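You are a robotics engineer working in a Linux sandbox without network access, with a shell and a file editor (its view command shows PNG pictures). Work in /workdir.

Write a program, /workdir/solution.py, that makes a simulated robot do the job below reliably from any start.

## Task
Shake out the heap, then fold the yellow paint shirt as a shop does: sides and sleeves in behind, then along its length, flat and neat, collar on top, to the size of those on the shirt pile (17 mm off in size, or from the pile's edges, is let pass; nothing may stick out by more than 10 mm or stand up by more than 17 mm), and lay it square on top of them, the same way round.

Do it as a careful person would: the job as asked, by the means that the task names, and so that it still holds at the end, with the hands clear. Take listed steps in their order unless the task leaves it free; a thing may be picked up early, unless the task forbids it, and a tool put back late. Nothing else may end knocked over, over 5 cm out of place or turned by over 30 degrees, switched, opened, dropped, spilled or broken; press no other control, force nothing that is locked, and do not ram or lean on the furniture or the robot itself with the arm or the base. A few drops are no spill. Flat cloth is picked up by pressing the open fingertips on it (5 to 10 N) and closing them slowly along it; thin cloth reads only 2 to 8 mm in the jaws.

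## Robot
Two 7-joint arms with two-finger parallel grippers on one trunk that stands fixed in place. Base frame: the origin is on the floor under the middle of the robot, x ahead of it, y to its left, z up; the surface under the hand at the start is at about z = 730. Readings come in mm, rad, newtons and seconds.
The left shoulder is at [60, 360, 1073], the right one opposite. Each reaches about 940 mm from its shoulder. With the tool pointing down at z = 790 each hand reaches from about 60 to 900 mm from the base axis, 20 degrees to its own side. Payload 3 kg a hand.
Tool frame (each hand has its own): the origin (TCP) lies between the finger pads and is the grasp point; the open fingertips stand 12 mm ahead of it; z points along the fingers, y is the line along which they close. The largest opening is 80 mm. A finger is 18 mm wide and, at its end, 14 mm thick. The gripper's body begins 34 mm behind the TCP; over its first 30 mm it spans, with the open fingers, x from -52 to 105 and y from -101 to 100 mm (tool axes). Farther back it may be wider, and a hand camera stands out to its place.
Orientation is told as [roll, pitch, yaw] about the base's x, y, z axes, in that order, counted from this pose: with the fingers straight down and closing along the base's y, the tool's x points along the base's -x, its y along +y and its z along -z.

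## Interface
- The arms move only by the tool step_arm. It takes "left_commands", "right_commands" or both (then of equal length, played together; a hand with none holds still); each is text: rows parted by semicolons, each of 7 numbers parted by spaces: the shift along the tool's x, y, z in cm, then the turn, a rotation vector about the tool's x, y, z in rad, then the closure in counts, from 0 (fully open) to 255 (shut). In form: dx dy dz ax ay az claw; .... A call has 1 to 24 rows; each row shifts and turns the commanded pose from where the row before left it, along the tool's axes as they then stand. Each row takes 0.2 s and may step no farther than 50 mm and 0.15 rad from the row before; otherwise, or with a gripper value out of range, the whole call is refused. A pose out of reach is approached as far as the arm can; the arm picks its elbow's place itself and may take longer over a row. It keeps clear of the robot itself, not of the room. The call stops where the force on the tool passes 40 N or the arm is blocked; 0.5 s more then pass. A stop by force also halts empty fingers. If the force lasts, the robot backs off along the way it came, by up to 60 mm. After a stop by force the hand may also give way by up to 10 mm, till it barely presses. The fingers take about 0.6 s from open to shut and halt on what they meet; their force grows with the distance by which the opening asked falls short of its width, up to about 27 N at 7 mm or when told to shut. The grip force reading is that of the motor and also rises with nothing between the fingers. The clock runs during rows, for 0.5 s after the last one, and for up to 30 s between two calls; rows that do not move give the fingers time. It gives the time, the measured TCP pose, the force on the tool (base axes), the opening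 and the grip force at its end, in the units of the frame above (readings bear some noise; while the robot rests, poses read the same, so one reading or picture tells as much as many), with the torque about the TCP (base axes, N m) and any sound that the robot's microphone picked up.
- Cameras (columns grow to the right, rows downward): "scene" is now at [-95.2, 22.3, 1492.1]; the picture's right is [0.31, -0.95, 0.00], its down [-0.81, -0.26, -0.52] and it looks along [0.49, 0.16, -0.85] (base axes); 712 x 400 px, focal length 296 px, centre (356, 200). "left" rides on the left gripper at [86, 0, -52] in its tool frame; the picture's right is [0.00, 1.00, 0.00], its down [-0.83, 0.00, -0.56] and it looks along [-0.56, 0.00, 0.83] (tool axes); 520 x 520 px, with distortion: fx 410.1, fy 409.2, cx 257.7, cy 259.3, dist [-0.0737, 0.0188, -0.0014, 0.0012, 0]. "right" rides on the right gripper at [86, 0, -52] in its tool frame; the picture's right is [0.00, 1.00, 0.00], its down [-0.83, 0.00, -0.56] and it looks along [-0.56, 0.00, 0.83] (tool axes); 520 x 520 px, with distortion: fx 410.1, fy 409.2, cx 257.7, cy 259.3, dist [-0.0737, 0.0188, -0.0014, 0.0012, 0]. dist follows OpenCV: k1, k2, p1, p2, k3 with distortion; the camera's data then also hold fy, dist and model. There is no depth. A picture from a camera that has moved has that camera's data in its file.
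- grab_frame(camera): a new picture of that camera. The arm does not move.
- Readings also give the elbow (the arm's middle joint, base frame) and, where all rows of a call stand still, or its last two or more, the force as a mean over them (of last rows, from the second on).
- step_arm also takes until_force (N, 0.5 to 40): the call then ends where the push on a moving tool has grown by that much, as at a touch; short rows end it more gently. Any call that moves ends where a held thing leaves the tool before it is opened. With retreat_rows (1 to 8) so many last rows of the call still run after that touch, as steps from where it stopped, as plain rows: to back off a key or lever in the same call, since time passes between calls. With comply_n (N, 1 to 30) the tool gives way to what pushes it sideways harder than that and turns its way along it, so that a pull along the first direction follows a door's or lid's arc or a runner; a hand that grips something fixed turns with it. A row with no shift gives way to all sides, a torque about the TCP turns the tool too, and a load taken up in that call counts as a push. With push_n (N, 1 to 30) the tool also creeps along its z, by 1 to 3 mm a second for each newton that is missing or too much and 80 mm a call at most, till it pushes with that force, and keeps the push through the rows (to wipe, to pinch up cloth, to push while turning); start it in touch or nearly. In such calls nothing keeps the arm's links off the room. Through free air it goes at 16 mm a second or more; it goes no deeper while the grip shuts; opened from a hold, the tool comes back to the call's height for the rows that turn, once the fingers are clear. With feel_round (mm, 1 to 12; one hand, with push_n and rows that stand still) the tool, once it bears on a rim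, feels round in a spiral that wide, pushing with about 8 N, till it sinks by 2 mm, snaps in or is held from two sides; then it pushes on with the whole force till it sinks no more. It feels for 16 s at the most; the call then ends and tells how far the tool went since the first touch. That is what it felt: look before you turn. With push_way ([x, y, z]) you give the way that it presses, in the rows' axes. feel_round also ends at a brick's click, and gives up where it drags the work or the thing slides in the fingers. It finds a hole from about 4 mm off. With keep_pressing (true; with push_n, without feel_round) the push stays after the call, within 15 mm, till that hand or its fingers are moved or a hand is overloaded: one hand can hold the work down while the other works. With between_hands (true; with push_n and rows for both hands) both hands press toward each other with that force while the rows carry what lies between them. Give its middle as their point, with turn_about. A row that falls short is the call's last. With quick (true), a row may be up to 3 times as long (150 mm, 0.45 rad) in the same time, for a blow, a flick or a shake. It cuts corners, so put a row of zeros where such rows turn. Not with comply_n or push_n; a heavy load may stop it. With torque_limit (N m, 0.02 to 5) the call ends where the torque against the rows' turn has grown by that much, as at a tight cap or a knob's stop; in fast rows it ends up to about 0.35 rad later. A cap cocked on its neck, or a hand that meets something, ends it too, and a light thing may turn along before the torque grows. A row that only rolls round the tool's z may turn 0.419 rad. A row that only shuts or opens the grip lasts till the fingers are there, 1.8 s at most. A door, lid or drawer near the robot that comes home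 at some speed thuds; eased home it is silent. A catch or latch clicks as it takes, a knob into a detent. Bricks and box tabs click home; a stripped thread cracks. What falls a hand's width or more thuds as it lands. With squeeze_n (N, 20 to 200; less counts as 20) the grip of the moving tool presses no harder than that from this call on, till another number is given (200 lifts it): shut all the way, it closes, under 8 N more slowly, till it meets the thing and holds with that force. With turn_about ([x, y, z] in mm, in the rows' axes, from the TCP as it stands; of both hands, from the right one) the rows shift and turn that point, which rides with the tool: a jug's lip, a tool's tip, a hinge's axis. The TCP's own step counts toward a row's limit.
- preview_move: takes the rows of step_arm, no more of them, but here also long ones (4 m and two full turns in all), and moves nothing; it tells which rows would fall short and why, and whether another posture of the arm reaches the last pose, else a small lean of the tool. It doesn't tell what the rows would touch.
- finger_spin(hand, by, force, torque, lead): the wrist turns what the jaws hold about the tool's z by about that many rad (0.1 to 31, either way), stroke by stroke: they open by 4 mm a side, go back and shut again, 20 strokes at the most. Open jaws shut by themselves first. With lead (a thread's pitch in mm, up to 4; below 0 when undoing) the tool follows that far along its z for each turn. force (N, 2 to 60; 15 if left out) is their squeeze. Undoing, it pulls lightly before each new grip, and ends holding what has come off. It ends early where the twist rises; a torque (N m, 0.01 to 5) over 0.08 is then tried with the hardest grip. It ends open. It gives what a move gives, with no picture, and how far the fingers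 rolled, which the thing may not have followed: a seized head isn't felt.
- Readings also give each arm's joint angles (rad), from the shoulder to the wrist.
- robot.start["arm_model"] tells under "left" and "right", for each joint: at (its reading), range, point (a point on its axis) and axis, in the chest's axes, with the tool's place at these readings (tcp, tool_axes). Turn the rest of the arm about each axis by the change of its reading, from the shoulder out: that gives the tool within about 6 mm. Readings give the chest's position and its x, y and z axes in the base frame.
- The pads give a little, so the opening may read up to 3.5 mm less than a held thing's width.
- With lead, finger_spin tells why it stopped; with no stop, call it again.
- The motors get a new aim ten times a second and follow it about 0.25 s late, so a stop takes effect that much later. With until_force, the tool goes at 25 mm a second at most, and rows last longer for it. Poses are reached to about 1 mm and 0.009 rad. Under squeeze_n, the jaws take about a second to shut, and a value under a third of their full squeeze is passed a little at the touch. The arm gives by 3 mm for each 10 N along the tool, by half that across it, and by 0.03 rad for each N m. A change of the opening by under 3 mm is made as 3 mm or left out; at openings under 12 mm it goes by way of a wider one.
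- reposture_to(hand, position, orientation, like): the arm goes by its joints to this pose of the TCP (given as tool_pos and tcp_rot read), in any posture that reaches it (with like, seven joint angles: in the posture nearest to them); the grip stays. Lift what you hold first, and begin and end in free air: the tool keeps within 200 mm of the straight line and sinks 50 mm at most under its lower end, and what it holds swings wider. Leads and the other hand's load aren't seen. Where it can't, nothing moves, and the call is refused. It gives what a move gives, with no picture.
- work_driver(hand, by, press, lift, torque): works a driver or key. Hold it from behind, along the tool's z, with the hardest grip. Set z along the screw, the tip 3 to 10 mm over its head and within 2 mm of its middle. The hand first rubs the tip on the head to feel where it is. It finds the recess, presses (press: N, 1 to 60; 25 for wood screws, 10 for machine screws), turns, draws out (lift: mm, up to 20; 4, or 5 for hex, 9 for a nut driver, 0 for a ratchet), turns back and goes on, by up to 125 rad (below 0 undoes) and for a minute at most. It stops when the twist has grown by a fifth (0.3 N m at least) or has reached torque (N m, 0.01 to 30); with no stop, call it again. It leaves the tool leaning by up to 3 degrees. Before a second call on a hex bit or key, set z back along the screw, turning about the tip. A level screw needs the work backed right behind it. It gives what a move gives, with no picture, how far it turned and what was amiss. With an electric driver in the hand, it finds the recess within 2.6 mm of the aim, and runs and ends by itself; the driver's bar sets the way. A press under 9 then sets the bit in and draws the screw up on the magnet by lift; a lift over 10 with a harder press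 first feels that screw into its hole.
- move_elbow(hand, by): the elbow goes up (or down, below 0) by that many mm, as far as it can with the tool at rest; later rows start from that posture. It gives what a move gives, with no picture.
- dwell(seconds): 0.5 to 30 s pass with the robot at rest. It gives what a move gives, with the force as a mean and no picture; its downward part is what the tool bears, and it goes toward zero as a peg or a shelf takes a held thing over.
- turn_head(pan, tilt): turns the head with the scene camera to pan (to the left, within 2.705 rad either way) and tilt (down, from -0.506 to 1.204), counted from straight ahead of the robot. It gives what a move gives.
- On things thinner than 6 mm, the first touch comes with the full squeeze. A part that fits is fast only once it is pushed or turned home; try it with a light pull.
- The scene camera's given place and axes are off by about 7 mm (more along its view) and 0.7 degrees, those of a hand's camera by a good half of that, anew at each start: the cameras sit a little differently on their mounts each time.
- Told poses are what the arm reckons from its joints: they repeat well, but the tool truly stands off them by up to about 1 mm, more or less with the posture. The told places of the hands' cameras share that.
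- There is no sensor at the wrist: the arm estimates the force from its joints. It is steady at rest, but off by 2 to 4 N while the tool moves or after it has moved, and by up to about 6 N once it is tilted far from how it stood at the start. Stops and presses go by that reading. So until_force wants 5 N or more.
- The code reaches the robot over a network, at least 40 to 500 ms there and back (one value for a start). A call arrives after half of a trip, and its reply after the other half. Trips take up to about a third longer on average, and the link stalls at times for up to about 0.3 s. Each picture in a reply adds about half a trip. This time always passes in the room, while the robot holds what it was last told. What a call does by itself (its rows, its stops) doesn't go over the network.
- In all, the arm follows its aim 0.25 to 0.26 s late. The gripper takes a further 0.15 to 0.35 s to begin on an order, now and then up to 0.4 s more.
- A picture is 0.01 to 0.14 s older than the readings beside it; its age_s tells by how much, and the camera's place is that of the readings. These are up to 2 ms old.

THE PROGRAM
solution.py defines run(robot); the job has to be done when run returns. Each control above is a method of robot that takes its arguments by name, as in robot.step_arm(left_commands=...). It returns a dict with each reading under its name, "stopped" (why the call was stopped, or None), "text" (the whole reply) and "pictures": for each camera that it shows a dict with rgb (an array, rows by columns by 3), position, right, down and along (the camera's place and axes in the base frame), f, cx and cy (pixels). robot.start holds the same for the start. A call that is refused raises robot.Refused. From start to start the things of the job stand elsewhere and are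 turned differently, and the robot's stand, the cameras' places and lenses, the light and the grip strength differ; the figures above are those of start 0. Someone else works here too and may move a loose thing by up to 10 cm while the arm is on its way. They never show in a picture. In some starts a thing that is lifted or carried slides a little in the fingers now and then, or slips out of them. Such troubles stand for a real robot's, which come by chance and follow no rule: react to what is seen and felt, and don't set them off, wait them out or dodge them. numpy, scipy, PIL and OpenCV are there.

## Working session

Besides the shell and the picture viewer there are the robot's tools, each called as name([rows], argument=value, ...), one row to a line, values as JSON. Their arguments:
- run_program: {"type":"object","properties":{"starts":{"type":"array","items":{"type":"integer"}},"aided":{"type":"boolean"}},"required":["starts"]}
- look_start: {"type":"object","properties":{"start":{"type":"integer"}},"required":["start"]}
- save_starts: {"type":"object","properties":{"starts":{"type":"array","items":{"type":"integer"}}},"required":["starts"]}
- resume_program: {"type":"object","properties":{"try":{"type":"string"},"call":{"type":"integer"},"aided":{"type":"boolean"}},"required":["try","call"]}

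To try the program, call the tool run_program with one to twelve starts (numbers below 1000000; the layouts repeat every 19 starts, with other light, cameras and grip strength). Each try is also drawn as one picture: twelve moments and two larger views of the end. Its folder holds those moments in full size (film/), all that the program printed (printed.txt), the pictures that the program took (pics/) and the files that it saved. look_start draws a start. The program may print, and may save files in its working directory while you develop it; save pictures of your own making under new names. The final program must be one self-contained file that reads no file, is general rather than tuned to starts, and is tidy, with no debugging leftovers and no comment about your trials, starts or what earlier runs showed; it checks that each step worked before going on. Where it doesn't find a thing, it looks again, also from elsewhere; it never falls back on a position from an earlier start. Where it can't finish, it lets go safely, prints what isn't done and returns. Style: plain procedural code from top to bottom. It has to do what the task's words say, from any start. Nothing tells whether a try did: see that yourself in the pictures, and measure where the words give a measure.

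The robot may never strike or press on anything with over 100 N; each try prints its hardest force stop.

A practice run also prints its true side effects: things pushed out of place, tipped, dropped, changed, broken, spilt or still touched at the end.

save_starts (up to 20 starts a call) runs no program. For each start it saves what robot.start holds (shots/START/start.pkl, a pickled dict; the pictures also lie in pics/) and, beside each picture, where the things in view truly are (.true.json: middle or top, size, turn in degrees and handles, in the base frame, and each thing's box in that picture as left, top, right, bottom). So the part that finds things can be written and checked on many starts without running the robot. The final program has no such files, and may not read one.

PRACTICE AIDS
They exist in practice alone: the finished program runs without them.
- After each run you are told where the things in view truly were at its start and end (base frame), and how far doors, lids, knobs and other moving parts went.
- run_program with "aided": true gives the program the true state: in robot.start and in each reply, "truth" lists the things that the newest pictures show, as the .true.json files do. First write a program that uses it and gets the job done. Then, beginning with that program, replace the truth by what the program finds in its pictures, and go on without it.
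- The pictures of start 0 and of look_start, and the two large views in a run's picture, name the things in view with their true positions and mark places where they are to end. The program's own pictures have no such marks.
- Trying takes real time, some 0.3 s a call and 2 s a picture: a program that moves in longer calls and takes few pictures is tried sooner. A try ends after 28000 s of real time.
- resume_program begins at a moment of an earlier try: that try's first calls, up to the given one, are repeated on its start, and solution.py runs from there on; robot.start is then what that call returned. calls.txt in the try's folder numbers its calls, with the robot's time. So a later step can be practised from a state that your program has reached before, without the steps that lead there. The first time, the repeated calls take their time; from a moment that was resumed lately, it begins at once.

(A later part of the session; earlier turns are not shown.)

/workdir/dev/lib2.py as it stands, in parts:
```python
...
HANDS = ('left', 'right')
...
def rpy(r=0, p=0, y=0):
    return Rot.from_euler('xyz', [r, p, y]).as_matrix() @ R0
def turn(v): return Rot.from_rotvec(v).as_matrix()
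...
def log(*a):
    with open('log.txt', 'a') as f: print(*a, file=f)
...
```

```bash
cd /workdir; for d in runs/005_*; do echo $d $(grep -E "SPAN|SHORT" $d/log.txt | cut -c1-40 | tr '\n' ';') $(grep "^\[" $d/log.txt | tail -1); done
```

```text
runs/005_start0 SHORT stretch left 91 mm 0.00 rad; SHORT stretch right 93 mm 0.01 rad;SPAN 376.9; SHORT prelay left 204 mm 0.03 rad; SHORT prelay right 220 mm 0.01 rad; SHORT stretch left 134 mm 0.01 rad; SHORT stretch right 134 mm 0.01 rad;SPAN 291.80029129526235; SHORT prelay left 72 mm 0.19 rad; SHORT prelay right 56 mm 0.14 rad; SHORT stretch left 118 mm 0.00 rad; SHORT stretch right 118 mm 0.00 rad;SPAN 323.80026250761443; SHORT prelay left 164 mm 0.01 rad; SHORT prelay right 161 mm 0.01 rad; SHORT lay left 481 mm 0.14 rad; SHORT lay right 483 mm 0.15 rad; [61] snap right t=102.2 real=1274
runs/005_start1 SHORT down left 212 mm 0.25 rad; SHORT down right 217 mm 0.33 rad;SPAN 558.2014510909122; SHORT down left 255 mm 0.52 rad; SHORT down right 274 mm 0.53 rad;SPAN 560.7023274430026; SHORT prelay left 85 mm 0.22 rad; SHORT prelay right 78 mm 0.21 rad; SHORT lay left 425 mm 0.21 rad; SHORT lay right 425 mm 0.23 rad; SHORT off left 65 mm 0.01 rad; SHORT off right 43 mm 0.01 rad; SHORT lookpose left 452 mm 0.26 rad; SHORT lookpose right 393 mm 0.23 ra; [45] snap right t=85.0 real=159
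runs/005_start10 SHORT down left 205 mm 0.24 rad; SHORT down right 208 mm 0.28 rad;SPAN 560.1004017138355; SHORT down left 254 mm 0.52 rad; SHORT down right 272 mm 0.51 rad; SHORT stretch left 42 mm 0.01 rad; SHORT stretch right 36 mm 0.00 rad;SPAN 481.70350839494625; SHORT prelay left 53 mm 0.14 rad; SHORT prelay right 46 mm 0.12 rad; SHORT lookpose left 342 mm 0.22 rad; SHORT lookpose right 343 mm 0.21 ra; SHORT down left 167 mm 0.68 rad; SHORT down right 296 mm 0.37 rad; SHORT lift left 334 mm 0.27 rad; SHORT lift right 334 mm 0.07 rad; SHORT stretch left 340 mm 0.27 rad; SHORT stretch right 343 mm 0.07 rad;SPAN 401.7271088686946; SHORT ease left 332 mm 0.27 rad; SHORT ease right 331 mm 0.07 rad; SHORT prelay left 224 mm 0.27 rad; SHORT prelay right 228 mm 0.07 rad; SHORT lay left 99 mm 0.15 rad; SHORT lay right 94 mm 0.14 rad; SHORT off left 133 mm 0.30 rad; SHORT off right 131 mm 0.29 rad; SHORT lookpose left 362 mm 0.40 rad; SHORT lookpose right 366 mm 0.39 ra; [61] snap right t=108.8 real=204
runs/005_start15 SHORT stretch left 84 mm 0.01 rad; SHORT stretch right 82 mm 0.01 rad;SPAN 393.5007369751675; SHORT prelay left 129 mm 0.39 rad; SHORT prelay right 121 mm 0.37 rad; SHORT stretch left 139 mm 0.00 rad; SHORT stretch right 139 mm 0.01 rad;SPAN 282.00115247991454; SHORT shake left 76 mm 0.00 rad; SHORT shake right 94 mm 0.00 rad; SHORT lay left 39 mm 0.06 rad; SHORT lay right 25 mm 0.04 rad; SHORT off left 85 mm 0.21 rad; SHORT off right 91 mm 0.12 rad; SHORT stretch left 127 mm 0.01 rad; SHORT stretch right 125 mm 0.01 rad;SPAN 308.40040531750276; SHORT prelay left 139 mm 0.42 rad; SHORT prelay right 122 mm 0.36 rad; [61] snap right t=121.4 real=1448
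runs/005_start16 SHORT down left 194 mm 0.23 rad; SHORT down right 196 mm 0.18 rad;SPAN 559.4007239895208; SHORT prelay left 85 mm 0.25 rad; SHORT prelay right 82 mm 0.24 rad; SHORT down left 295 mm 0.76 rad; SHORT down right 303 mm 0.67 rad; SHORT stretch left 31 mm 0.01 rad; SHORT stretch right 26 mm 0.00 rad;SPAN 503.10337903854315; SHORT prelay left 199 mm 0.01 rad; SHORT prelay right 195 mm 0.00 rad; SHORT lay right 9 mm 0.01 rad; SHORT open right 9 mm 0.01 rad; SHORT off left 99 mm 0.06 rad; SHORT off right 97 mm 0.04 rad; SHORT down right 9 mm 0.02 rad; SHORT close right 9 mm 0.02 rad; SHORT stretch left 141 mm 0.00 rad; SHORT stretch right 140 mm 0.00 rad;SPAN 279.0043368838557; SHORT prelay left 112 mm 0.33 rad; SHORT prelay right 96 mm 0.29 rad; [61] snap right t=136.4 real=977
runs/005_start2 SHORT stretch left 118 mm 0.01 rad; SHORT stretch right 115 mm 0.00 rad;SPAN 327.3167731724117; SHORT prelay left 41 mm 0.12 rad; SHORT prelay right 20 mm 0.06 rad; SHORT lookpose left 310 mm 0.21 rad; SHORT lookpose right 309 mm 0.21 ra; SHORT stretch left 126 mm 0.00 rad; SHORT stretch right 124 mm 0.00 rad;SPAN 310.1005482097702; SHORT prelay left 209 mm 0.00 rad; SHORT prelay right 207 mm 0.01 rad; SHORT stretch left 113 mm 0.00 rad; SHORT stretch right 113 mm 0.01 rad;SPAN 334.70122497535027; SHORT prelay left 41 mm 0.12 rad; SHORT prelay right 20 mm 0.06 rad; [61] snap right t=114.9 real=1403
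runs/005_start3 SHORT down left 201 mm 0.25 rad; SHORT down right 204 mm 0.19 rad;SPAN 559.5004378908027; SHORT prelay left 85 mm 0.25 rad; SHORT prelay right 81 mm 0.24 rad; SHORT down left 295 mm 0.76 rad; SHORT down right 303 mm 0.67 rad; SHORT stretch left 27 mm 0.01 rad; SHORT stretch right 24 mm 0.00 rad;SPAN 509.20716805638153; SHORT prelay left 208 mm 0.01 rad; SHORT prelay right 207 mm 0.00 rad; SHORT off left 99 mm 0.06 rad; SHORT off right 99 mm 0.04 rad; SHORT down right 10 mm 0.02 rad; SHORT close right 10 mm 0.02 rad; SHORT stretch left 139 mm 0.00 rad; SHORT stretch right 140 mm 0.00 rad;SPAN 280.500944739942; SHORT prelay left 111 mm 0.33 rad; SHORT prelay right 96 mm 0.28 rad; [61] snap right t=109.7 real=770
runs/005_start4 SHORT stretch left 117 mm 0.00 rad; SHORT stretch right 116 mm 0.00 rad;SPAN 327.30007638251476; SHORT prelay left 224 mm 0.02 rad; SHORT prelay right 224 mm 0.02 rad; SHORT stretch left 130 mm 0.00 rad; SHORT stretch right 130 mm 0.00 rad;SPAN 300.0002166665884; SHORT prelay left 76 mm 0.20 rad; SHORT prelay right 52 mm 0.14 rad; SHORT lay left 245 mm 0.19 rad; SHORT lay right 248 mm 0.21 rad; SHORT off left 226 mm 0.34 rad; SHORT off right 232 mm 0.36 rad; SHORT stretch left 129 mm 0.01 rad; SHORT stretch right 129 mm 0.00 rad;SPAN 301.7013589627995; SHORT shake right 7 mm 0.01 rad; SHORT prelay left 234 mm 0.01 rad; SHORT prelay right 233 mm 0.01 rad; [61] snap right t=99.5 real=1263
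runs/005_start5 SHORT down left 204 mm 0.26 rad; SHORT down right 207 mm 0.28 rad;SPAN 558.6015216592236; SHORT down left 233 mm 0.42 rad; SHORT down right 251 mm 0.43 rad; SHORT lift left 239 mm 1.02 rad; SHORT lift right 224 mm 1.02 rad; SHORT stretch left 282 mm 1.02 rad; SHORT stretch right 350 mm 1.01 rad;SPAN 130.92979034581856; SHORT prelay left 113 mm 0.29 rad; SHORT prelay right 92 mm 0.23 rad; SHORT down left 294 mm 0.49 rad; SHORT down right 303 mm 0.24 rad; SHORT stretch left 88 mm 0.00 rad; SHORT stretch right 90 mm 0.01 rad;SPAN 382.00188481210404; SHORT prelay left 225 mm 0.01 rad; SHORT prelay right 223 mm 0.01 rad; SHORT lay left 445 mm 0.13 rad; SHORT lay right 443 mm 0.14 rad; [61] snap right t=103.0 real=295
runs/005_start6 SHORT stretch left 94 mm 0.00 rad; SHORT stretch right 93 mm 0.01 rad;SPAN 372.9002681683133; SHORT prelay left 69 mm 0.21 rad; SHORT prelay right 50 mm 0.15 rad; SHORT stretch left 122 mm 0.00 rad; SHORT stretch right 122 mm 0.01 rad;SPAN 315.40129993390957; SHORT off left 98 mm 0.01 rad; SHORT off right 98 mm 0.01 rad; SHORT stretch left 116 mm 0.01 rad; SHORT stretch right 117 mm 0.00 rad;SPAN 326.80052019542444; SHORT prelay left 74 mm 0.22 rad; SHORT prelay right 53 mm 0.16 rad; [61] snap right t=104.1 real=1465
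runs/005_start8 SHORT down left 204 mm 0.25 rad; SHORT down right 206 mm 0.28 rad;SPAN 558.7002237336227; SHORT prelay left 81 mm 0.24 rad; SHORT prelay right 78 mm 0.23 rad; SHORT down left 232 mm 0.42 rad; SHORT down right 250 mm 0.43 rad; SHORT lift left 240 mm 1.02 rad; SHORT lift right 225 mm 1.02 rad; SHORT stretch left 281 mm 1.02 rad; SHORT stretch right 349 mm 1.00 rad;SPAN 132.8588348586574; SHORT lay left 19 mm 0.02 rad; SHORT lay right 9 mm 0.01 rad; SHORT off left 89 mm 0.18 rad; SHORT off right 92 mm 0.16 rad; SHORT down left 8 mm 0.03 rad; SHORT close left 9 mm 0.02 rad; SHORT stretch left 133 mm 0.00 rad; SHORT stretch right 135 mm 0.00 rad;SPAN 292.30054738231337; SHORT prelay left 101 mm 0.30 rad; SHORT prelay right 93 mm 0.27 rad; [61] snap right t=107.1 real=814
runs/005_start9 SHORT stretch left 118 mm 0.00 rad; SHORT stretch right 119 mm 0.00 rad;SPAN 322.80026332083435; SHORT prelay left 221 mm 0.01 rad; SHORT prelay right 220 mm 0.00 rad; SHORT stretch left 143 mm 0.00 rad; SHORT stretch right 143 mm 0.00 rad;SPAN 274.1063114924573; SHORT prelay left 80 mm 0.20 rad; SHORT prelay right 54 mm 0.14 rad; SHORT lookpose left 279 mm 0.19 rad; SHORT lookpose right 274 mm 0.19 ra; SHORT stretch left 126 mm 0.01 rad; SHORT stretch right 125 mm 0.00 rad;SPAN 309.510112920402; SHORT prelay left 223 mm 0.01 rad; SHORT prelay right 223 mm 0.00 rad; [61] snap right t=114.8 real=1415
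```

```bash
cd /workdir; for s in 4 6 15 1 3; do echo == $s; awk '/^\[/{tag=$1" "$2} /^     left/{l=$0} /^     right/{r=$0} /out of reach|leant|blocked|passed/{print tag, substr($0,index($0,"!")+2,12), substr($0,index($0,"(row"),70); if(tag!=last){print "      ", substr(l,6,50), substr(l,index(l," q "),90)}; last=tag}' runs/005_start$s/log.txt | head -16; done; python3 - <<'E'
import cv2,numpy as np
rows=[]
for ss in ((2,4),(6,9),(15,0)):
    rows.append(np.hstack([cv2.resize(cv2.imread(f'/workdir/runs/005_start{s}/look{k}.png')[100:760,100:850],None,fx=.44,fy=.44,interpolation=cv2.INTER_AREA) for s in ss for k in (2,3,4)]))
cv2.imwrite('/tmp/m.png',np.vstack(rows))
E
```

```text
== 4
[19] stretch 19] stretch  [19] stretch t=31.5 real=428 stopped in row 11 (left hand): the arm wa
       left [499.6, 11.6, 1160.7] [0.003, -0.005, -1.567]  q [-0.852, 0.293, 1.665, 1.838, -0.298, 1.335, -0.679] e [176.9, 369.0, 1378.0]
[19] stretch the left for      ! the left forearm leant on something, up to 11 N
[19] stretch stopped in r      ! stopped in row 11 (left hand): the arm was blocked (forearm on 
[21] shake 21] shake t= [21] shake t=34.5 real=478 stopped in row 3 (left hand): the arm was b
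       left [499.8, 98.1, 1160.2] [0.001, 0.0, -1.571] F   q [-1.236, 0.492, 1.986, 1.997, -0.457, 1.379, -0.677] e [171.0, 449.0, 1367.1]
[21] shake the left for      ! the left forearm leant on something, up to 145 N
[21] shake stopped in r      ! stopped in row 3 (left hand): the arm was blocked (forearm on s
[23] prelay 23] prelay t [23] prelay t=35.6 real=499 stopped in row 2 (left hand): the arm was 
       left [496.5, 94.9, 1159.4] [0.009, 0.009, -1.576]   q [-1.236, 0.49, 1.997, 2.005, -0.466, 1.377, -0.67] e [170.0, 447.9, 1368.1]
[23] prelay the left for      ! the left forearm leant on something, up to 72 N
[23] prelay stopped in r      ! stopped in row 2 (left hand): the arm was blocked (forearm on s
[24] lay the left for      ! the left forearm leant on something, up to 20 N
       left [700.6, 98.3, 754.0] [0.141, -0.005, -1.571]   q [-0.241, 1.075, 0.74, 1.607, -1.072, 0.754, -0.578] e [370.8, 378.9, 1169.7]
[39] prelay left hand ou (row 5: the arm is stretched; short by 38.0 mm and 0.105 rad)
       left [654.6, 85.5, 1162.8] [-0.405, 0.002, -1.562]  q [0.124, 0.976, 0.969, 0.454, -0.55, 2.217, -0.935] e [336.9, 257.0, 1211.0]
== 6
[23] prelay left hand ou (row 4: the arm is stretched; short by 28.0 mm and 0.087 rad)
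       left [682.9, 119.9, 1134.7] [-0.391, -0.002, -1.57  q [0.093, 0.909, 0.672, 0.576, -0.333, 2.1, -1.061] e [343.0, 282.1, 1216.1]
[23] prelay right hand o (row 4: the arm is stretched; short by 9.0 mm and 0.035 rad)
[42] off left hand ou (row 2: the arm is stretched; short by 4.0 mm and 0.017 rad)
       left [811.8, 92.5, 751.6] [0.011, 0.004, -1.569] F  q [0.15, 1.475, 0.6, 0.567, -0.656, 1.194, -1.084] e [369.9, 266.0, 1035.1]
[55] prelay left hand ou (row 4: the arm is stretched; short by 33.0 mm and 0.105 rad)
       left [677.6, 97.4, 1136.0] [-0.379, 0.004, -1.573]  q [0.15, 0.934, 0.658, 0.517, -0.335, 2.11, -1.038] e [342.1, 266.1, 1209.0]
[55] prelay right hand o (row 4: the arm is stretched; short by 13.0 mm and 0.035 rad)
== 15
[23] prelay left hand ou (row 2: the arm is stretched; short by 8.0 mm and 0.017 rad)
       left [723.2, 131.9, 1145.3] [-0.213, 0.004, -1.569  q [0.134, 0.965, 0.681, 0.429, -0.475, 2.021, -1.129] e [347.0, 269.0, 1199.9]
[37] shake left hand ou (row 1: the arm is stretched; short by 18.0 mm and 0.0 rad)
       left [691.1, 75.6, 1254.4] [-0.002, 0.002, -1.568]  q [0.204, 0.824, 0.798, 0.435, -0.611, 1.986, -1.028] e [313.1, 247.0, 1246.1]
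[40] lay left hand ou (row 15: the arm is stretched; short by 13.0 mm and 0.017 rad)
       left [845.9, 76.4, 773.0] [0.21, 0.005, -1.569] F   q [-2.604, -1.553, 2.414, 0.436, 0.71, 1.065, -1.307] e [360.1, 245.0, 1017.0]
[42] off left hand ou (row 1: the arm is stretched; short by 20.0 mm and 0.105 rad)
       left [846.4, 77.5, 772.0] [0.21, 0.003, -1.571] F   q [-2.618, -1.571, 2.403, 0.401, 0.719, 1.075, -1.302] e [361.0, 250.1, 1011.9]
[42] off right hand o (row 1: the arm is stretched; short by 5.0 mm and 0.017 rad)
[55] prelay left hand ou (row 2: the arm is stretched; short by 18.0 mm and 0.052 rad)
       left [713.2, 89.4, 1146.6] [-0.183, 0.007, -1.566]  q [-2.527, -0.956, 2.302, 0.503, 0.717, 1.997, -1.316] e [332.0, 243.0, 1209.9]
== 1
[14] down 14] down t=1 [14] down t=17.9 real=44 stopped in row 10 (right hand): the force on 
       left [549.8, 177.3, 1149.5] [0.0, 0.25, -1.567] F   q [-0.009, -0.065, 0.435, 1.923, -0.202, 1.384, -1.094] e [115.0, 326.1, 1393.1]
[14] down stopped in r      ! stopped in row 10 (right hand): the force on the tool passed it
[30] down 30] down t=5 [30] down t=52.7 real=100 stopped in row 9 (left hand): the arm was bl
       left [551.1, 177.5, 1149.3] [-0.002, 0.249, -1.571  q [-0.03, -0.061, 0.456, 1.922, -0.204, 1.384, -1.1] e [116.1, 325.0, 1393.0]
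[30] down left hand ou (row 9: the arm would meet the other arm; short by 20.0 mm and 0.087 r
[30] down right hand o (row 9: the arm would meet the other arm; short by 26.0 mm and 0.087 r
[30] down stopped in r      ! stopped in row 9 (left hand): the arm was blocked (arm near the
[39] prelay left hand ou (row 4: joint 1 at its end (1 is at the shoulder); short by 7.0 mm and
       left [696.4, 251.4, 1164.5] [-0.381, 0.0, -1.572]   q [2.861, -1.011, -1.784, 0.649, -0.878, 2.239, -1.094] e [348.0, 359.8, 1226.1]
[40] lay 40] lay t=74 [40] lay t=74.9 real=142 stopped in row 5 (left hand): the arm was blo
       left [696.4, 251.4, 1164.5] [-0.381, 0.0, -1.572]   q [2.861, -1.011, -1.784, 0.649, -0.878, 2.239, -1.094] e [348.0, 359.8, 1226.1]
[40] lay the left for      ! the left forearm leant on something, up to 67 N
[40] lay stopped in r      ! stopped in row 5 (left hand): the arm was blocked (forearm on s
[41] open the left for      ! the left forearm leant on something, up to 44 N
       left [619.0, 246.1, 1065.0] [-0.36, 0.007, -1.581]  q [2.292, -1.045, -1.546, 1.578, -0.803, 1.859, -0.805] e [301.9, 510.2, 1233.1]
== 3
[14] down 14] down t=1 [14] down t=16.2 real=40 stopped in row 11 (right hand): the force on 
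       left [599.5, 139.8, 1149.9] [0.002, 0.249, -1.569]  q [0.155, 0.14, 0.33, 1.684, -0.269, 1.449, -1.035] e [175.9, 315.1, 1375.0]
[14] down stopped in r      ! stopped in row 11 (right hand): the force on the tool passed it
[23] prelay left hand ou (row 3: the arm is stretched; short by 4.0 mm and 0.017 rad)
       left [716.7, 213.5, 1135.0] [-0.351, 0.002, -1.567  q [0.126, 0.866, 0.195, 0.55, -0.061, 2.073, -1.307] e [349.0, 307.0, 1215.9]
[30] down left hand ou (row 6: the arm would meet the other arm; short by 18.0 mm and 0.087 r
       left [572.3, 86.1, 1030.0] [-0.047, 0.127, -2.272]  q [-0.7, 0.641, 1.438, 1.929, -0.799, 1.29, -1.244] e [263.9, 424.9, 1320.0]
[35] stretch 35] stretch  [35] stretch t=63.3 real=124 stopped in row 18 (left hand): the arm wa
       left [599.4, 31.7, 1190.3] [0.002, -0.002, -1.578]  q [-0.435, 0.555, 1.33, 1.44, -0.536, 1.555, -0.714] e [260.0, 363.9, 1331.0]
[35] stretch the left for      ! the left forearm leant on something, up to 29 N
[35] stretch stopped in r      ! stopped in row 18 (left hand): the arm was blocked (forearm on 
[39] prelay 39] prelay t [39] prelay t=68.2 real=133 stopped in row 3 (left hand): the arm was 
       left [599.8, 187.6, 1189.5] [-0.002, 0.0, -1.571]   q [-1.114, 0.379, 1.637, 1.731, -0.379, 1.449, -0.991] e [182.9, 424.3, 1369.0]
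[39] prelay the left for      ! the left forearm leant on something, up to 116 N
[39] prelay stopped in r      ! stopped in row 3 (left hand): the arm was blocked (forearm on s
[40] lay the left for      ! the left forearm leant on something, up to 21 N
```

View /tmp/m.png

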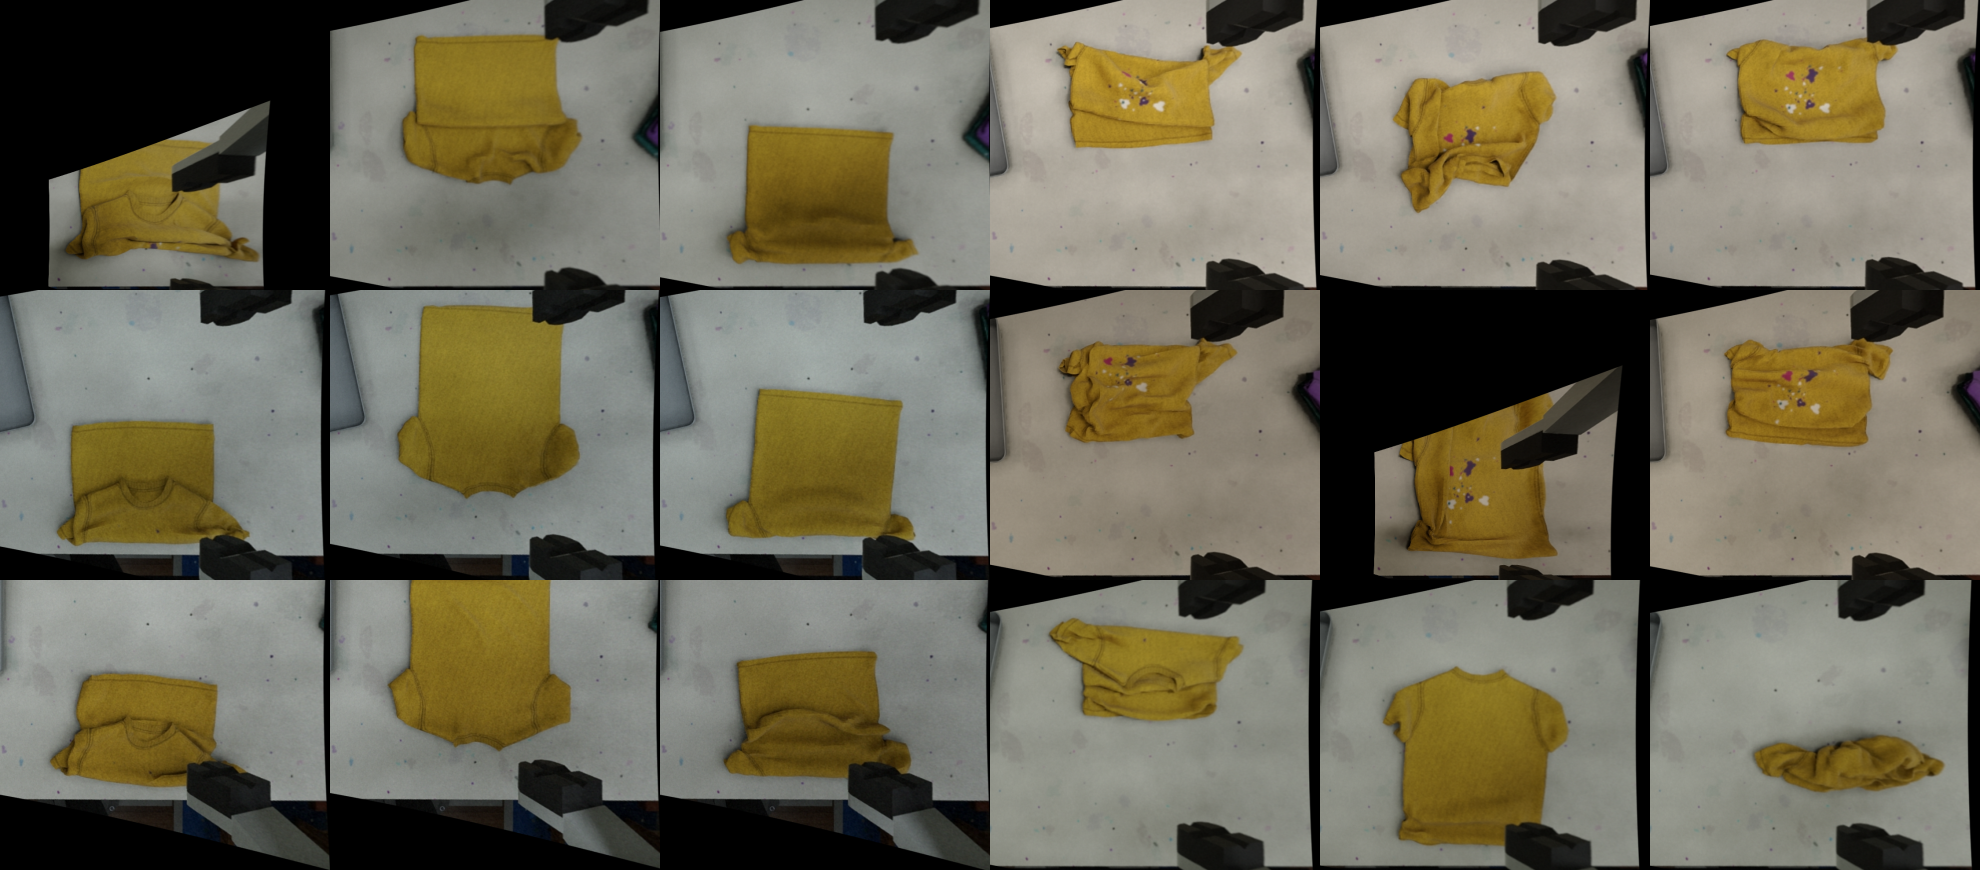

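```bash
cd /workdir; cat > dev/elb.py <<'E'
import sys,re
for d in sys.argv[2:]:
    print('==',d); tag=None
    for l in open(d+'/log.txt'):
        if l.startswith('['): tag=' '.join(l.split()[:2])
        if l.startswith('     '+sys.argv[1]) and 'snap' not in tag:
            g=re.findall(r'\[([^\]]*)\]',l); f=lambda s,n:','.join(f'{float(v):.{n}f}' for v in s.split(','))
            print(tag.ljust(14),f(g[0],0).ljust(14),f(g[1],1).ljust(15),f(g[3],1).ljust(32),f(g[4],0))
E
python3 dev/elb.py left runs/005_start4 | head -18; python3 dev/elb.py left runs/005_start6 | head -32;  python3 dev/elb.py right runs/005_start6 | head -22; python3 - <<'E'
import cv2,numpy as np
a=cv2.imread('/workdir/runs/005_start6/look3.png'); b=cv2.imread('/workdir/runs/005_start0/look3.png')
cv2.imwrite('/tmp/m.png',np.hstack([a[120:620,200:700],a[120:620,1050:1550],b[270:770,1050:1550]]))
E
```

```text
== runs/005_start4
[2] cal        620,160,1049   0.0,0.0,-0.2    0.2,0.2,0.1,1.9,-0.0,1.1,0.2     186,321,1372
[5] cal        620,150,920    0.0,0.1,-1.6    0.1,0.4,0.3,2.0,-0.2,0.8,-1.0    243,314,1340
[8] cal        620,115,1000   0.0,0.2,-2.6    0.1,0.2,0.4,2.0,-0.3,0.8,-1.9    204,318,1363
[11] lookpose  500,140,1150   0.0,0.3,-1.6    0.1,-0.2,0.4,2.0,-0.2,1.4,-1.0   83,325,1397
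[14] down      346,78,748     0.0,-0.0,-1.2   0.5,0.4,0.1,2.6,-0.6,0.1,0.1     234,252,1327
[15] close     347,78,747     0.0,-0.0,-1.2   0.5,0.4,0.2,2.6,-0.6,0.1,0.1     235,253,1327
[18] lift      500,12,1161    0.0,-0.0,-1.6   -0.9,0.3,1.7,1.8,-0.3,1.3,-0.7   177,369,1378
[19] stretch   500,103,1160   0.0,0.0,-1.6    -1.3,0.5,2.0,2.0,-0.5,1.4,-0.7   170,453,1366
[20] ease      500,98,1160    0.0,0.0,-1.6    -1.2,0.5,2.0,2.0,-0.5,1.4,-0.7   171,449,1367
[21] shake     496,95,1159    0.0,0.0,-1.6    -1.2,0.5,2.0,2.0,-0.5,1.4,-0.7   170,448,1368
[23] prelay    481,93,1157    0.0,0.0,-1.6    -1.3,0.5,2.0,2.0,-0.5,1.4,-0.6   167,455,1366
[24] lay       701,98,754     0.1,-0.0,-1.6   -0.2,1.1,0.7,1.6,-1.1,0.8,-0.6   371,379,1170
[25] open      702,98,755     0.1,-0.0,-1.6   -0.2,1.1,0.7,1.6,-1.1,0.8,-0.6   371,379,1170
[26] off       737,99,849     -0.0,-0.0,-1.6  -0.2,1.1,0.9,1.4,-0.8,1.1,-0.8   367,371,1184
[27] lookpose  502,140,1149   -0.0,0.2,-1.6   -1.3,0.4,2.0,2.0,-0.5,1.5,-0.7   155,418,1380
[30] down      533,83,745     0.0,0.0,-1.5    -0.2,0.8,0.7,2.1,-1.0,0.6,-0.3   338,372,1243
[31] close     534,83,745     0.0,0.0,-1.5    -0.2,0.8,0.7,2.1,-1.0,0.6,-0.3   339,372,1243
== runs/005_start6
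[2] cal        620,160,1050   0.0,0.0,-0.2    0.2,0.2,0.2,1.9,-0.0,1.1,0.2     188,323,1371
[5] cal        621,150,920    0.0,0.1,-1.6    0.1,0.4,0.3,2.0,-0.3,0.8,-1.0    245,318,1339
[8] cal        620,115,1000   0.0,0.2,-2.6    0.0,0.2,0.4,2.0,-0.4,0.8,-1.9    206,321,1362
[11] lookpose  550,140,1149   -0.0,0.3,-1.6   0.1,-0.0,0.4,1.9,-0.2,1.4,-1.0   131,321,1389
[14] down      396,79,748     0.0,-0.0,-1.2   0.4,0.5,0.2,2.5,-0.5,0.2,-0.1    251,261,1319
[15] close     397,79,747     0.0,-0.0,-1.2   0.4,0.5,0.2,2.5,-0.5,0.2,-0.1    253,263,1318
[18] lift      550,12,1161    0.0,-0.0,-1.6   -0.3,0.2,1.1,1.7,-0.2,1.4,-0.8   188,329,1372
[19] stretch   550,126,1160   0.0,-0.0,-1.6   -0.5,-0.1,0.9,1.9,0.1,1.3,-1.2   106,310,1392
[20] ease      550,121,1160   0.0,-0.0,-1.6   -0.5,-0.1,0.9,1.9,0.1,1.3,-1.2   109,311,1392
[21] shake     553,124,1157   -0.0,0.0,-1.6   -0.5,-0.1,0.9,1.9,0.1,1.3,-1.2   111,315,1392
[23] prelay    683,120,1135   -0.4,-0.0,-1.6  0.1,0.9,0.7,0.6,-0.3,2.1,-1.1    343,282,1216
[24] lay       327,122,757    -0.2,0.0,-1.6   0.0,0.4,0.5,2.7,-0.5,0.3,-0.5    248,317,1337
[25] open      327,123,756    -0.2,0.0,-1.6   0.0,0.4,0.5,2.7,-0.5,0.3,-0.5    249,318,1336
[26] off       292,122,852    -0.0,0.0,-1.6   0.0,-0.2,0.9,2.9,0.4,0.4,-1.0    57,297,1393
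[27] lookpose  550,140,1151   -0.0,0.3,-1.6   -0.2,-0.0,0.7,1.9,-0.2,1.4,-1.0  131,320,1389
[30] down      530,118,745    -0.0,0.0,-1.6   0.0,0.6,0.4,2.2,-0.6,0.4,-0.6    310,324,1280
[31] close     530,117,745    -0.0,0.0,-1.6   0.0,0.6,0.4,2.2,-0.6,0.4,-0.6    310,324,1280
[34] lift      550,77,1191    -0.0,-0.0,-1.6  -0.2,0.0,0.8,1.7,-0.0,1.4,-1.0   135,319,1388
[35] stretch   549,98,1191    0.0,-0.0,-1.6   -0.2,-0.0,0.7,1.8,0.0,1.4,-1.1   122,319,1391
[36] ease      551,93,1190    0.0,0.0,-1.6    -0.2,-0.0,0.7,1.8,0.0,1.4,-1.1   127,320,1390
[37] shake     550,93,1190    -0.0,0.0,-1.6   -0.3,-0.0,0.8,1.8,0.0,1.4,-1.1   128,320,1390
[39] prelay    310,92,1149    -0.0,0.0,-1.6   0.0,-0.8,0.6,2.4,0.4,1.4,-1.2    -116,313,1344
[40] lay       780,91,754     0.2,-0.0,-1.6   -0.0,1.2,0.6,1.2,-0.8,0.8,-0.8   380,323,1128
[41] open      780,92,754     0.2,-0.0,-1.6   -0.0,1.2,0.6,1.2,-0.8,0.8,-0.8   380,323,1127
[42] off       812,92,752     0.0,0.0,-1.6    0.1,1.5,0.6,0.6,-0.7,1.2,-1.1    370,266,1035
[43] lookpose  550,142,1150   0.0,0.2,-1.6    -0.5,-0.0,0.9,1.9,-0.2,1.4,-1.0  128,319,1390
[46] down      482,96,745     0.0,-0.0,-2.0   -0.0,0.6,0.5,2.3,-0.8,0.4,-0.9   307,331,1285
[47] close     483,95,745     0.0,0.0,-2.0    -0.0,0.6,0.5,2.3,-0.8,0.4,-0.9   307,331,1285
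[50] lift      549,88,1160    0.0,-0.0,-1.6   -0.5,-0.0,1.0,1.9,0.0,1.3,-1.1   128,318,1390
[51] stretch   549,104,1160   0.0,-0.0,-1.6   -0.5,-0.1,0.9,1.9,0.1,1.3,-1.1   117,315,1391
[52] ease      550,98,1160    0.0,0.0,-1.6    -0.5,-0.0,1.0,1.9,0.0,1.3,-1.1   123,317,1391
== runs/005_start6
[2] cal        619,-259,1050  0.0,0.0,0.2     0.2,0.1,0.0,2.0,0.0,1.0,0.0      167,-341,1381
[5] cal        621,-250,921   0.0,0.1,1.6     0.1,0.3,0.1,2.1,-0.2,0.8,-1.2    225,-334,1354
[8] cal        620,-215,1000  -0.0,0.2,2.6    0.1,0.1,0.2,2.2,-0.3,0.7,-2.1    175,-335,1378
[11] lookpose  550,-260,1150  -0.0,0.3,1.6    0.0,-0.2,0.2,2.0,-0.2,1.3,-1.2   88,-340,1398
[14] down      490,-44,747    0.0,-0.0,1.6    0.4,0.6,0.2,2.2,-0.4,0.4,-0.7    284,-257,1287
[15] close     490,-44,747    0.0,-0.0,1.6    0.4,0.6,0.2,2.2,-0.4,0.4,-0.7    284,-256,1287
[18] lift      550,-132,1160  0.0,-0.0,1.6    0.1,-0.1,0.3,1.9,0.0,1.3,-1.2    112,-328,1394
[19] stretch   550,-247,1160  -0.0,-0.0,1.6   0.0,-0.2,0.2,2.0,0.0,1.3,-1.4    80,-343,1399
[20] ease      550,-241,1160  0.0,0.0,1.6     0.0,-0.2,0.2,2.0,0.0,1.3,-1.4    82,-342,1398
[21] shake     552,-241,1157  0.0,0.0,1.6     0.0,-0.2,0.2,2.0,0.0,1.3,-1.4    83,-342,1398
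[23] prelay    701,-240,1130  0.5,0.0,1.6     0.1,0.9,0.2,0.5,-0.1,2.2,-1.3    355,-316,1207
[24] lay       328,-239,756   0.2,-0.0,1.6    0.1,0.3,0.3,2.9,-0.0,0.1,-1.2    217,-325,1357
[25] open      328,-238,756   0.1,-0.0,1.6    0.1,0.3,0.3,2.9,-0.1,0.1,-1.2    217,-324,1357
[26] off       293,-238,852   0.0,0.0,1.6     2.6,0.9,-1.7,3.0,1.3,0.9,-1.9    -108,-177,1285
[27] lookpose  550,-262,1151  0.0,0.2,1.6     1.9,0.8,-1.9,2.0,0.5,1.4,-1.8    77,-146,1319
[30] down      536,-165,743   0.0,0.0,1.6     1.4,1.0,-0.9,2.2,1.3,0.8,-2.0    166,-85,1213
[31] close     536,-165,744   -0.0,0.0,1.6    1.4,1.0,-0.9,2.2,1.3,0.8,-2.0    166,-85,1213
[34] lift      550,-196,1190  -0.0,-0.0,1.6   1.9,0.6,-2.0,1.9,0.6,1.5,-1.7    73,-180,1345
[35] stretch   550,-218,1191  -0.0,-0.0,1.6   1.9,0.6,-2.0,1.9,0.6,1.5,-1.7    73,-183,1347
[36] ease      550,-212,1190  0.0,0.0,1.6     1.9,0.6,-2.0,1.9,0.6,1.5,-1.7    75,-183,1347
[37] shake     550,-213,1190  0.0,0.0,1.6     2.0,0.6,-2.0,1.9,0.5,1.5,-1.7    74,-194,1354
```

View /tmp/m.png

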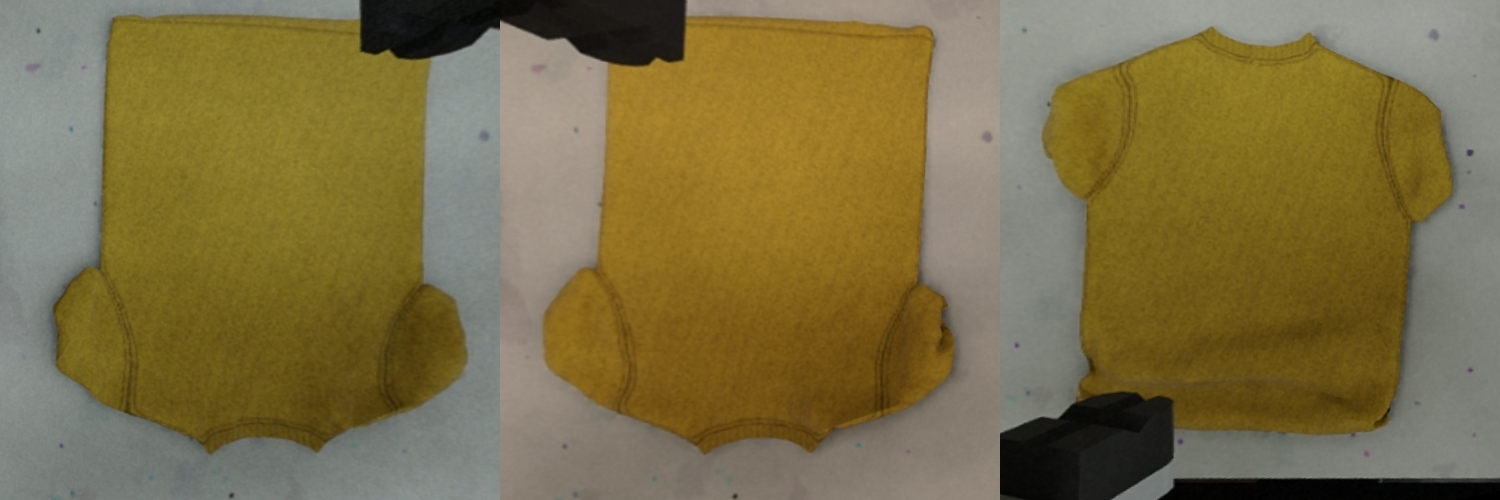

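```bash
cd /workdir/dev; cat > kin0.py <<'E'
def chain(model, q):
    R, t = np.eye(3), np.array([0, 0, 1073.0]); P, A = [], []
    for p, a, d in zip(model['point'], model['axis'], np.asarray(q)-model['at']):
        P.append(R@p+t); A.append(R@a); T = turn(np.asarray(a)*d)
        t = t+R@(p-T@p); R = R@T
    P, A = np.array(P), np.array(A); tcp = R@model['tcp']+t
    return tcp, R@np.array(model['tool_axes']).T, np.vstack([np.cross(A, tcp-P).T/1000, A.T]), P
E
cat lib2.py kin0.py > t.py; cat >> t.py <<'E'
import glob,re
M = pickle.load(open('/workdir/shots/4/start.pkl','rb'))['arm_model']
data=[]
for d in sorted(glob.glob('/workdir/runs/00[45]_*')):
    prev={}; tag=None; bad=False; cur={}
    recs=[]
    for l in open(d+'/log.txt'):
        if l.startswith('['): recs.append({'tag':l.split()[1],'bad':'stopped' in l and 'stretch' not in l})
        elif l.startswith(('     left','     right')):
            g=[np.array(eval('['+s+']')) for s in re.findall(r'\[([^\]]*)\]',l)]
            recs[-1][l.split()[0]]=(g[0],rpy(*g[1]),g[3])
        elif 'leant' in l: recs[-1]['bad']=True
    for a,b in zip(recs,recs[1:]):
        if b['tag'] in ('cal','lookpose','prelay','far','near','mid','up','hang','swap','push','shift','shift-','stretch') and not b['bad']:
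            for h in HANDS:
                if np.linalg.norm(a[h][0]-b[h][0])>50: data.append((h,b['tag'],a[h],b[h]))
print(len(data))
rng=np.random.default_rng(0); idx=rng.permutation(len(data))[:120]
def sim(h,a,b,W,k,rest):
    q=a[2].copy(); rv=Rot.from_matrix(b[1]@a[1].T).as_rotvec(); n=max(3,int(np.linalg.norm(b[0]-a[0])/22),int(np.linalg.norm(rv)/0.07))
    for i in range(1,n+1):
        p=a[0]+(b[0]-a[0])*i/n; R=turn(rv*i/n)@a[1]
        for it in range(2):
            t,Q,J,_=chain(M[h],q); e=np.r_[(p-t)/1000,Rot.from_matrix(R@Q.T).as_rotvec()]
            Jp=(W[:,None]*J.T)@np.linalg.inv(J@(W[:,None]*J.T)+1e-5*np.eye(6))
            q=q+Jp@e+(k*(np.eye(7)-Jp@J)@(rest-q) if it==0 else 0)
    return q
mid=np.mean(M['left']['range'],1)
for name,W,k,rest in [('minnorm',np.ones(7),0,mid),('mid.01',np.ones(7),0.01,mid),('mid.03',np.ones(7),0.03,mid),('mid.1',np.ones(7),0.1,mid),('w',np.array([.5,.5,1,1,1,1,1]),0,mid)]:
    E=np.array([np.abs(sim(*[data[i][j] for j in (0,2,3)],W,k,rest)-data[i][3][2]).max() for i in idx])
    print(name,np.percentile(E,[25,50,75,90,97]).round(3))
for i in idx[:14]:
    h,t,a,b=data[i]; np.set_printoptions(precision=2,suppress=True,linewidth=200); print(h[0],t,a[2][[0,1,2,4,6]],b[2][[0,1,2,4,6]],sim(h,a,b,np.ones(7),0,mid)[[0,1,2,4,6]])
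E
python3 t.py
```

```text
291
minnorm [0.004 0.009 0.026 0.108 0.196]
mid.01 [0.009 0.02  0.058 0.159 0.254]
mid.03 [0.028 0.066 0.126 0.221 0.593]
mid.1 [0.059 0.149 0.253 0.517 1.492]
w [0.015 0.026 0.064 0.127 0.238]
r lookpose [ 0.07  0.12  0.22 -0.26 -2.11] [ 0.07 -0.29  0.26 -0.17 -1.21] [ 0.06 -0.29  0.27 -0.17 -1.21]
l prelay [ 0.02 -0.01  0.24 -0.   -1.31] [ 0.12  0.89  0.23 -0.09 -1.31] [ 0.11  0.83  0.22 -0.07 -1.31]
l lookpose [-0.01  0.24  0.48 -0.38 -1.88] [-0.01 -0.07  0.43 -0.2  -1.09] [-0.02 -0.06  0.44 -0.2  -1.09]
l up [-0.13  0.18  0.74 -0.06 -0.41] [-0.02 -0.55  0.83  0.57 -0.37] [-0.02 -0.55  0.83  0.57 -0.37]
r push [0.73 0.49 0.15 0.27 0.63] [ 0.67  0.13 -0.16 -0.27  0.72] [ 0.69  0.13 -0.18 -0.27  0.72]
r prelay [-0.07 -0.32  0.36  0.11 -1.32] [ 0.1   0.87  0.34 -0.12 -1.24] [ 0.07  0.81  0.36 -0.11 -1.23]
r prelay [ 0.    0.16  0.27 -0.04 -1.29] [ 0.09  0.75  0.25 -0.11 -1.3 ] [ 0.09  0.74  0.26 -0.11 -1.3 ]
r far [ 0.84 -0.51 -0.47  0.06 -1.17] [ 0.28  0.91 -0.43  0.41 -1.42] [ 0.41  0.81 -0.63  0.49 -1.5 ]
l cal [ 0.19  0.16  0.16 -0.04  0.2 ] [ 0.12  0.37  0.27 -0.25 -1.03] [ 0.12  0.37  0.27 -0.25 -1.03]
l lookpose [-0.29  0.96  0.87 -0.83 -0.74] [-1.31  0.36  2.01 -0.5  -0.74] [-1.37  0.33  2.05 -0.47 -0.77]
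l lookpose [-0.52  0.23  0.99 -0.46 -0.69] [-0.33  0.45  0.97 -0.57 -0.92] [-0.34  0.45  0.98 -0.57 -0.91]
r lookpose [-0.07  0.74  0.33 -0.29 -1.19] [-0.11 -0.31  0.38 -0.13 -1.28] [-0.12 -0.31  0.39 -0.13 -1.29]
l lookpose [ 0.11 -0.11  0.24  0.08 -1.28] [ 0.1   0.09  0.32 -0.26 -1.1 ] [ 0.09  0.09  0.33 -0.26 -1.1 ]
r lookpose [ 2.23  0.59 -1.79  1.15 -2.23] [ 1.66  0.7  -1.74  0.45 -1.76] [ 1.66  0.7  -1.74  0.45 -1.76]
```

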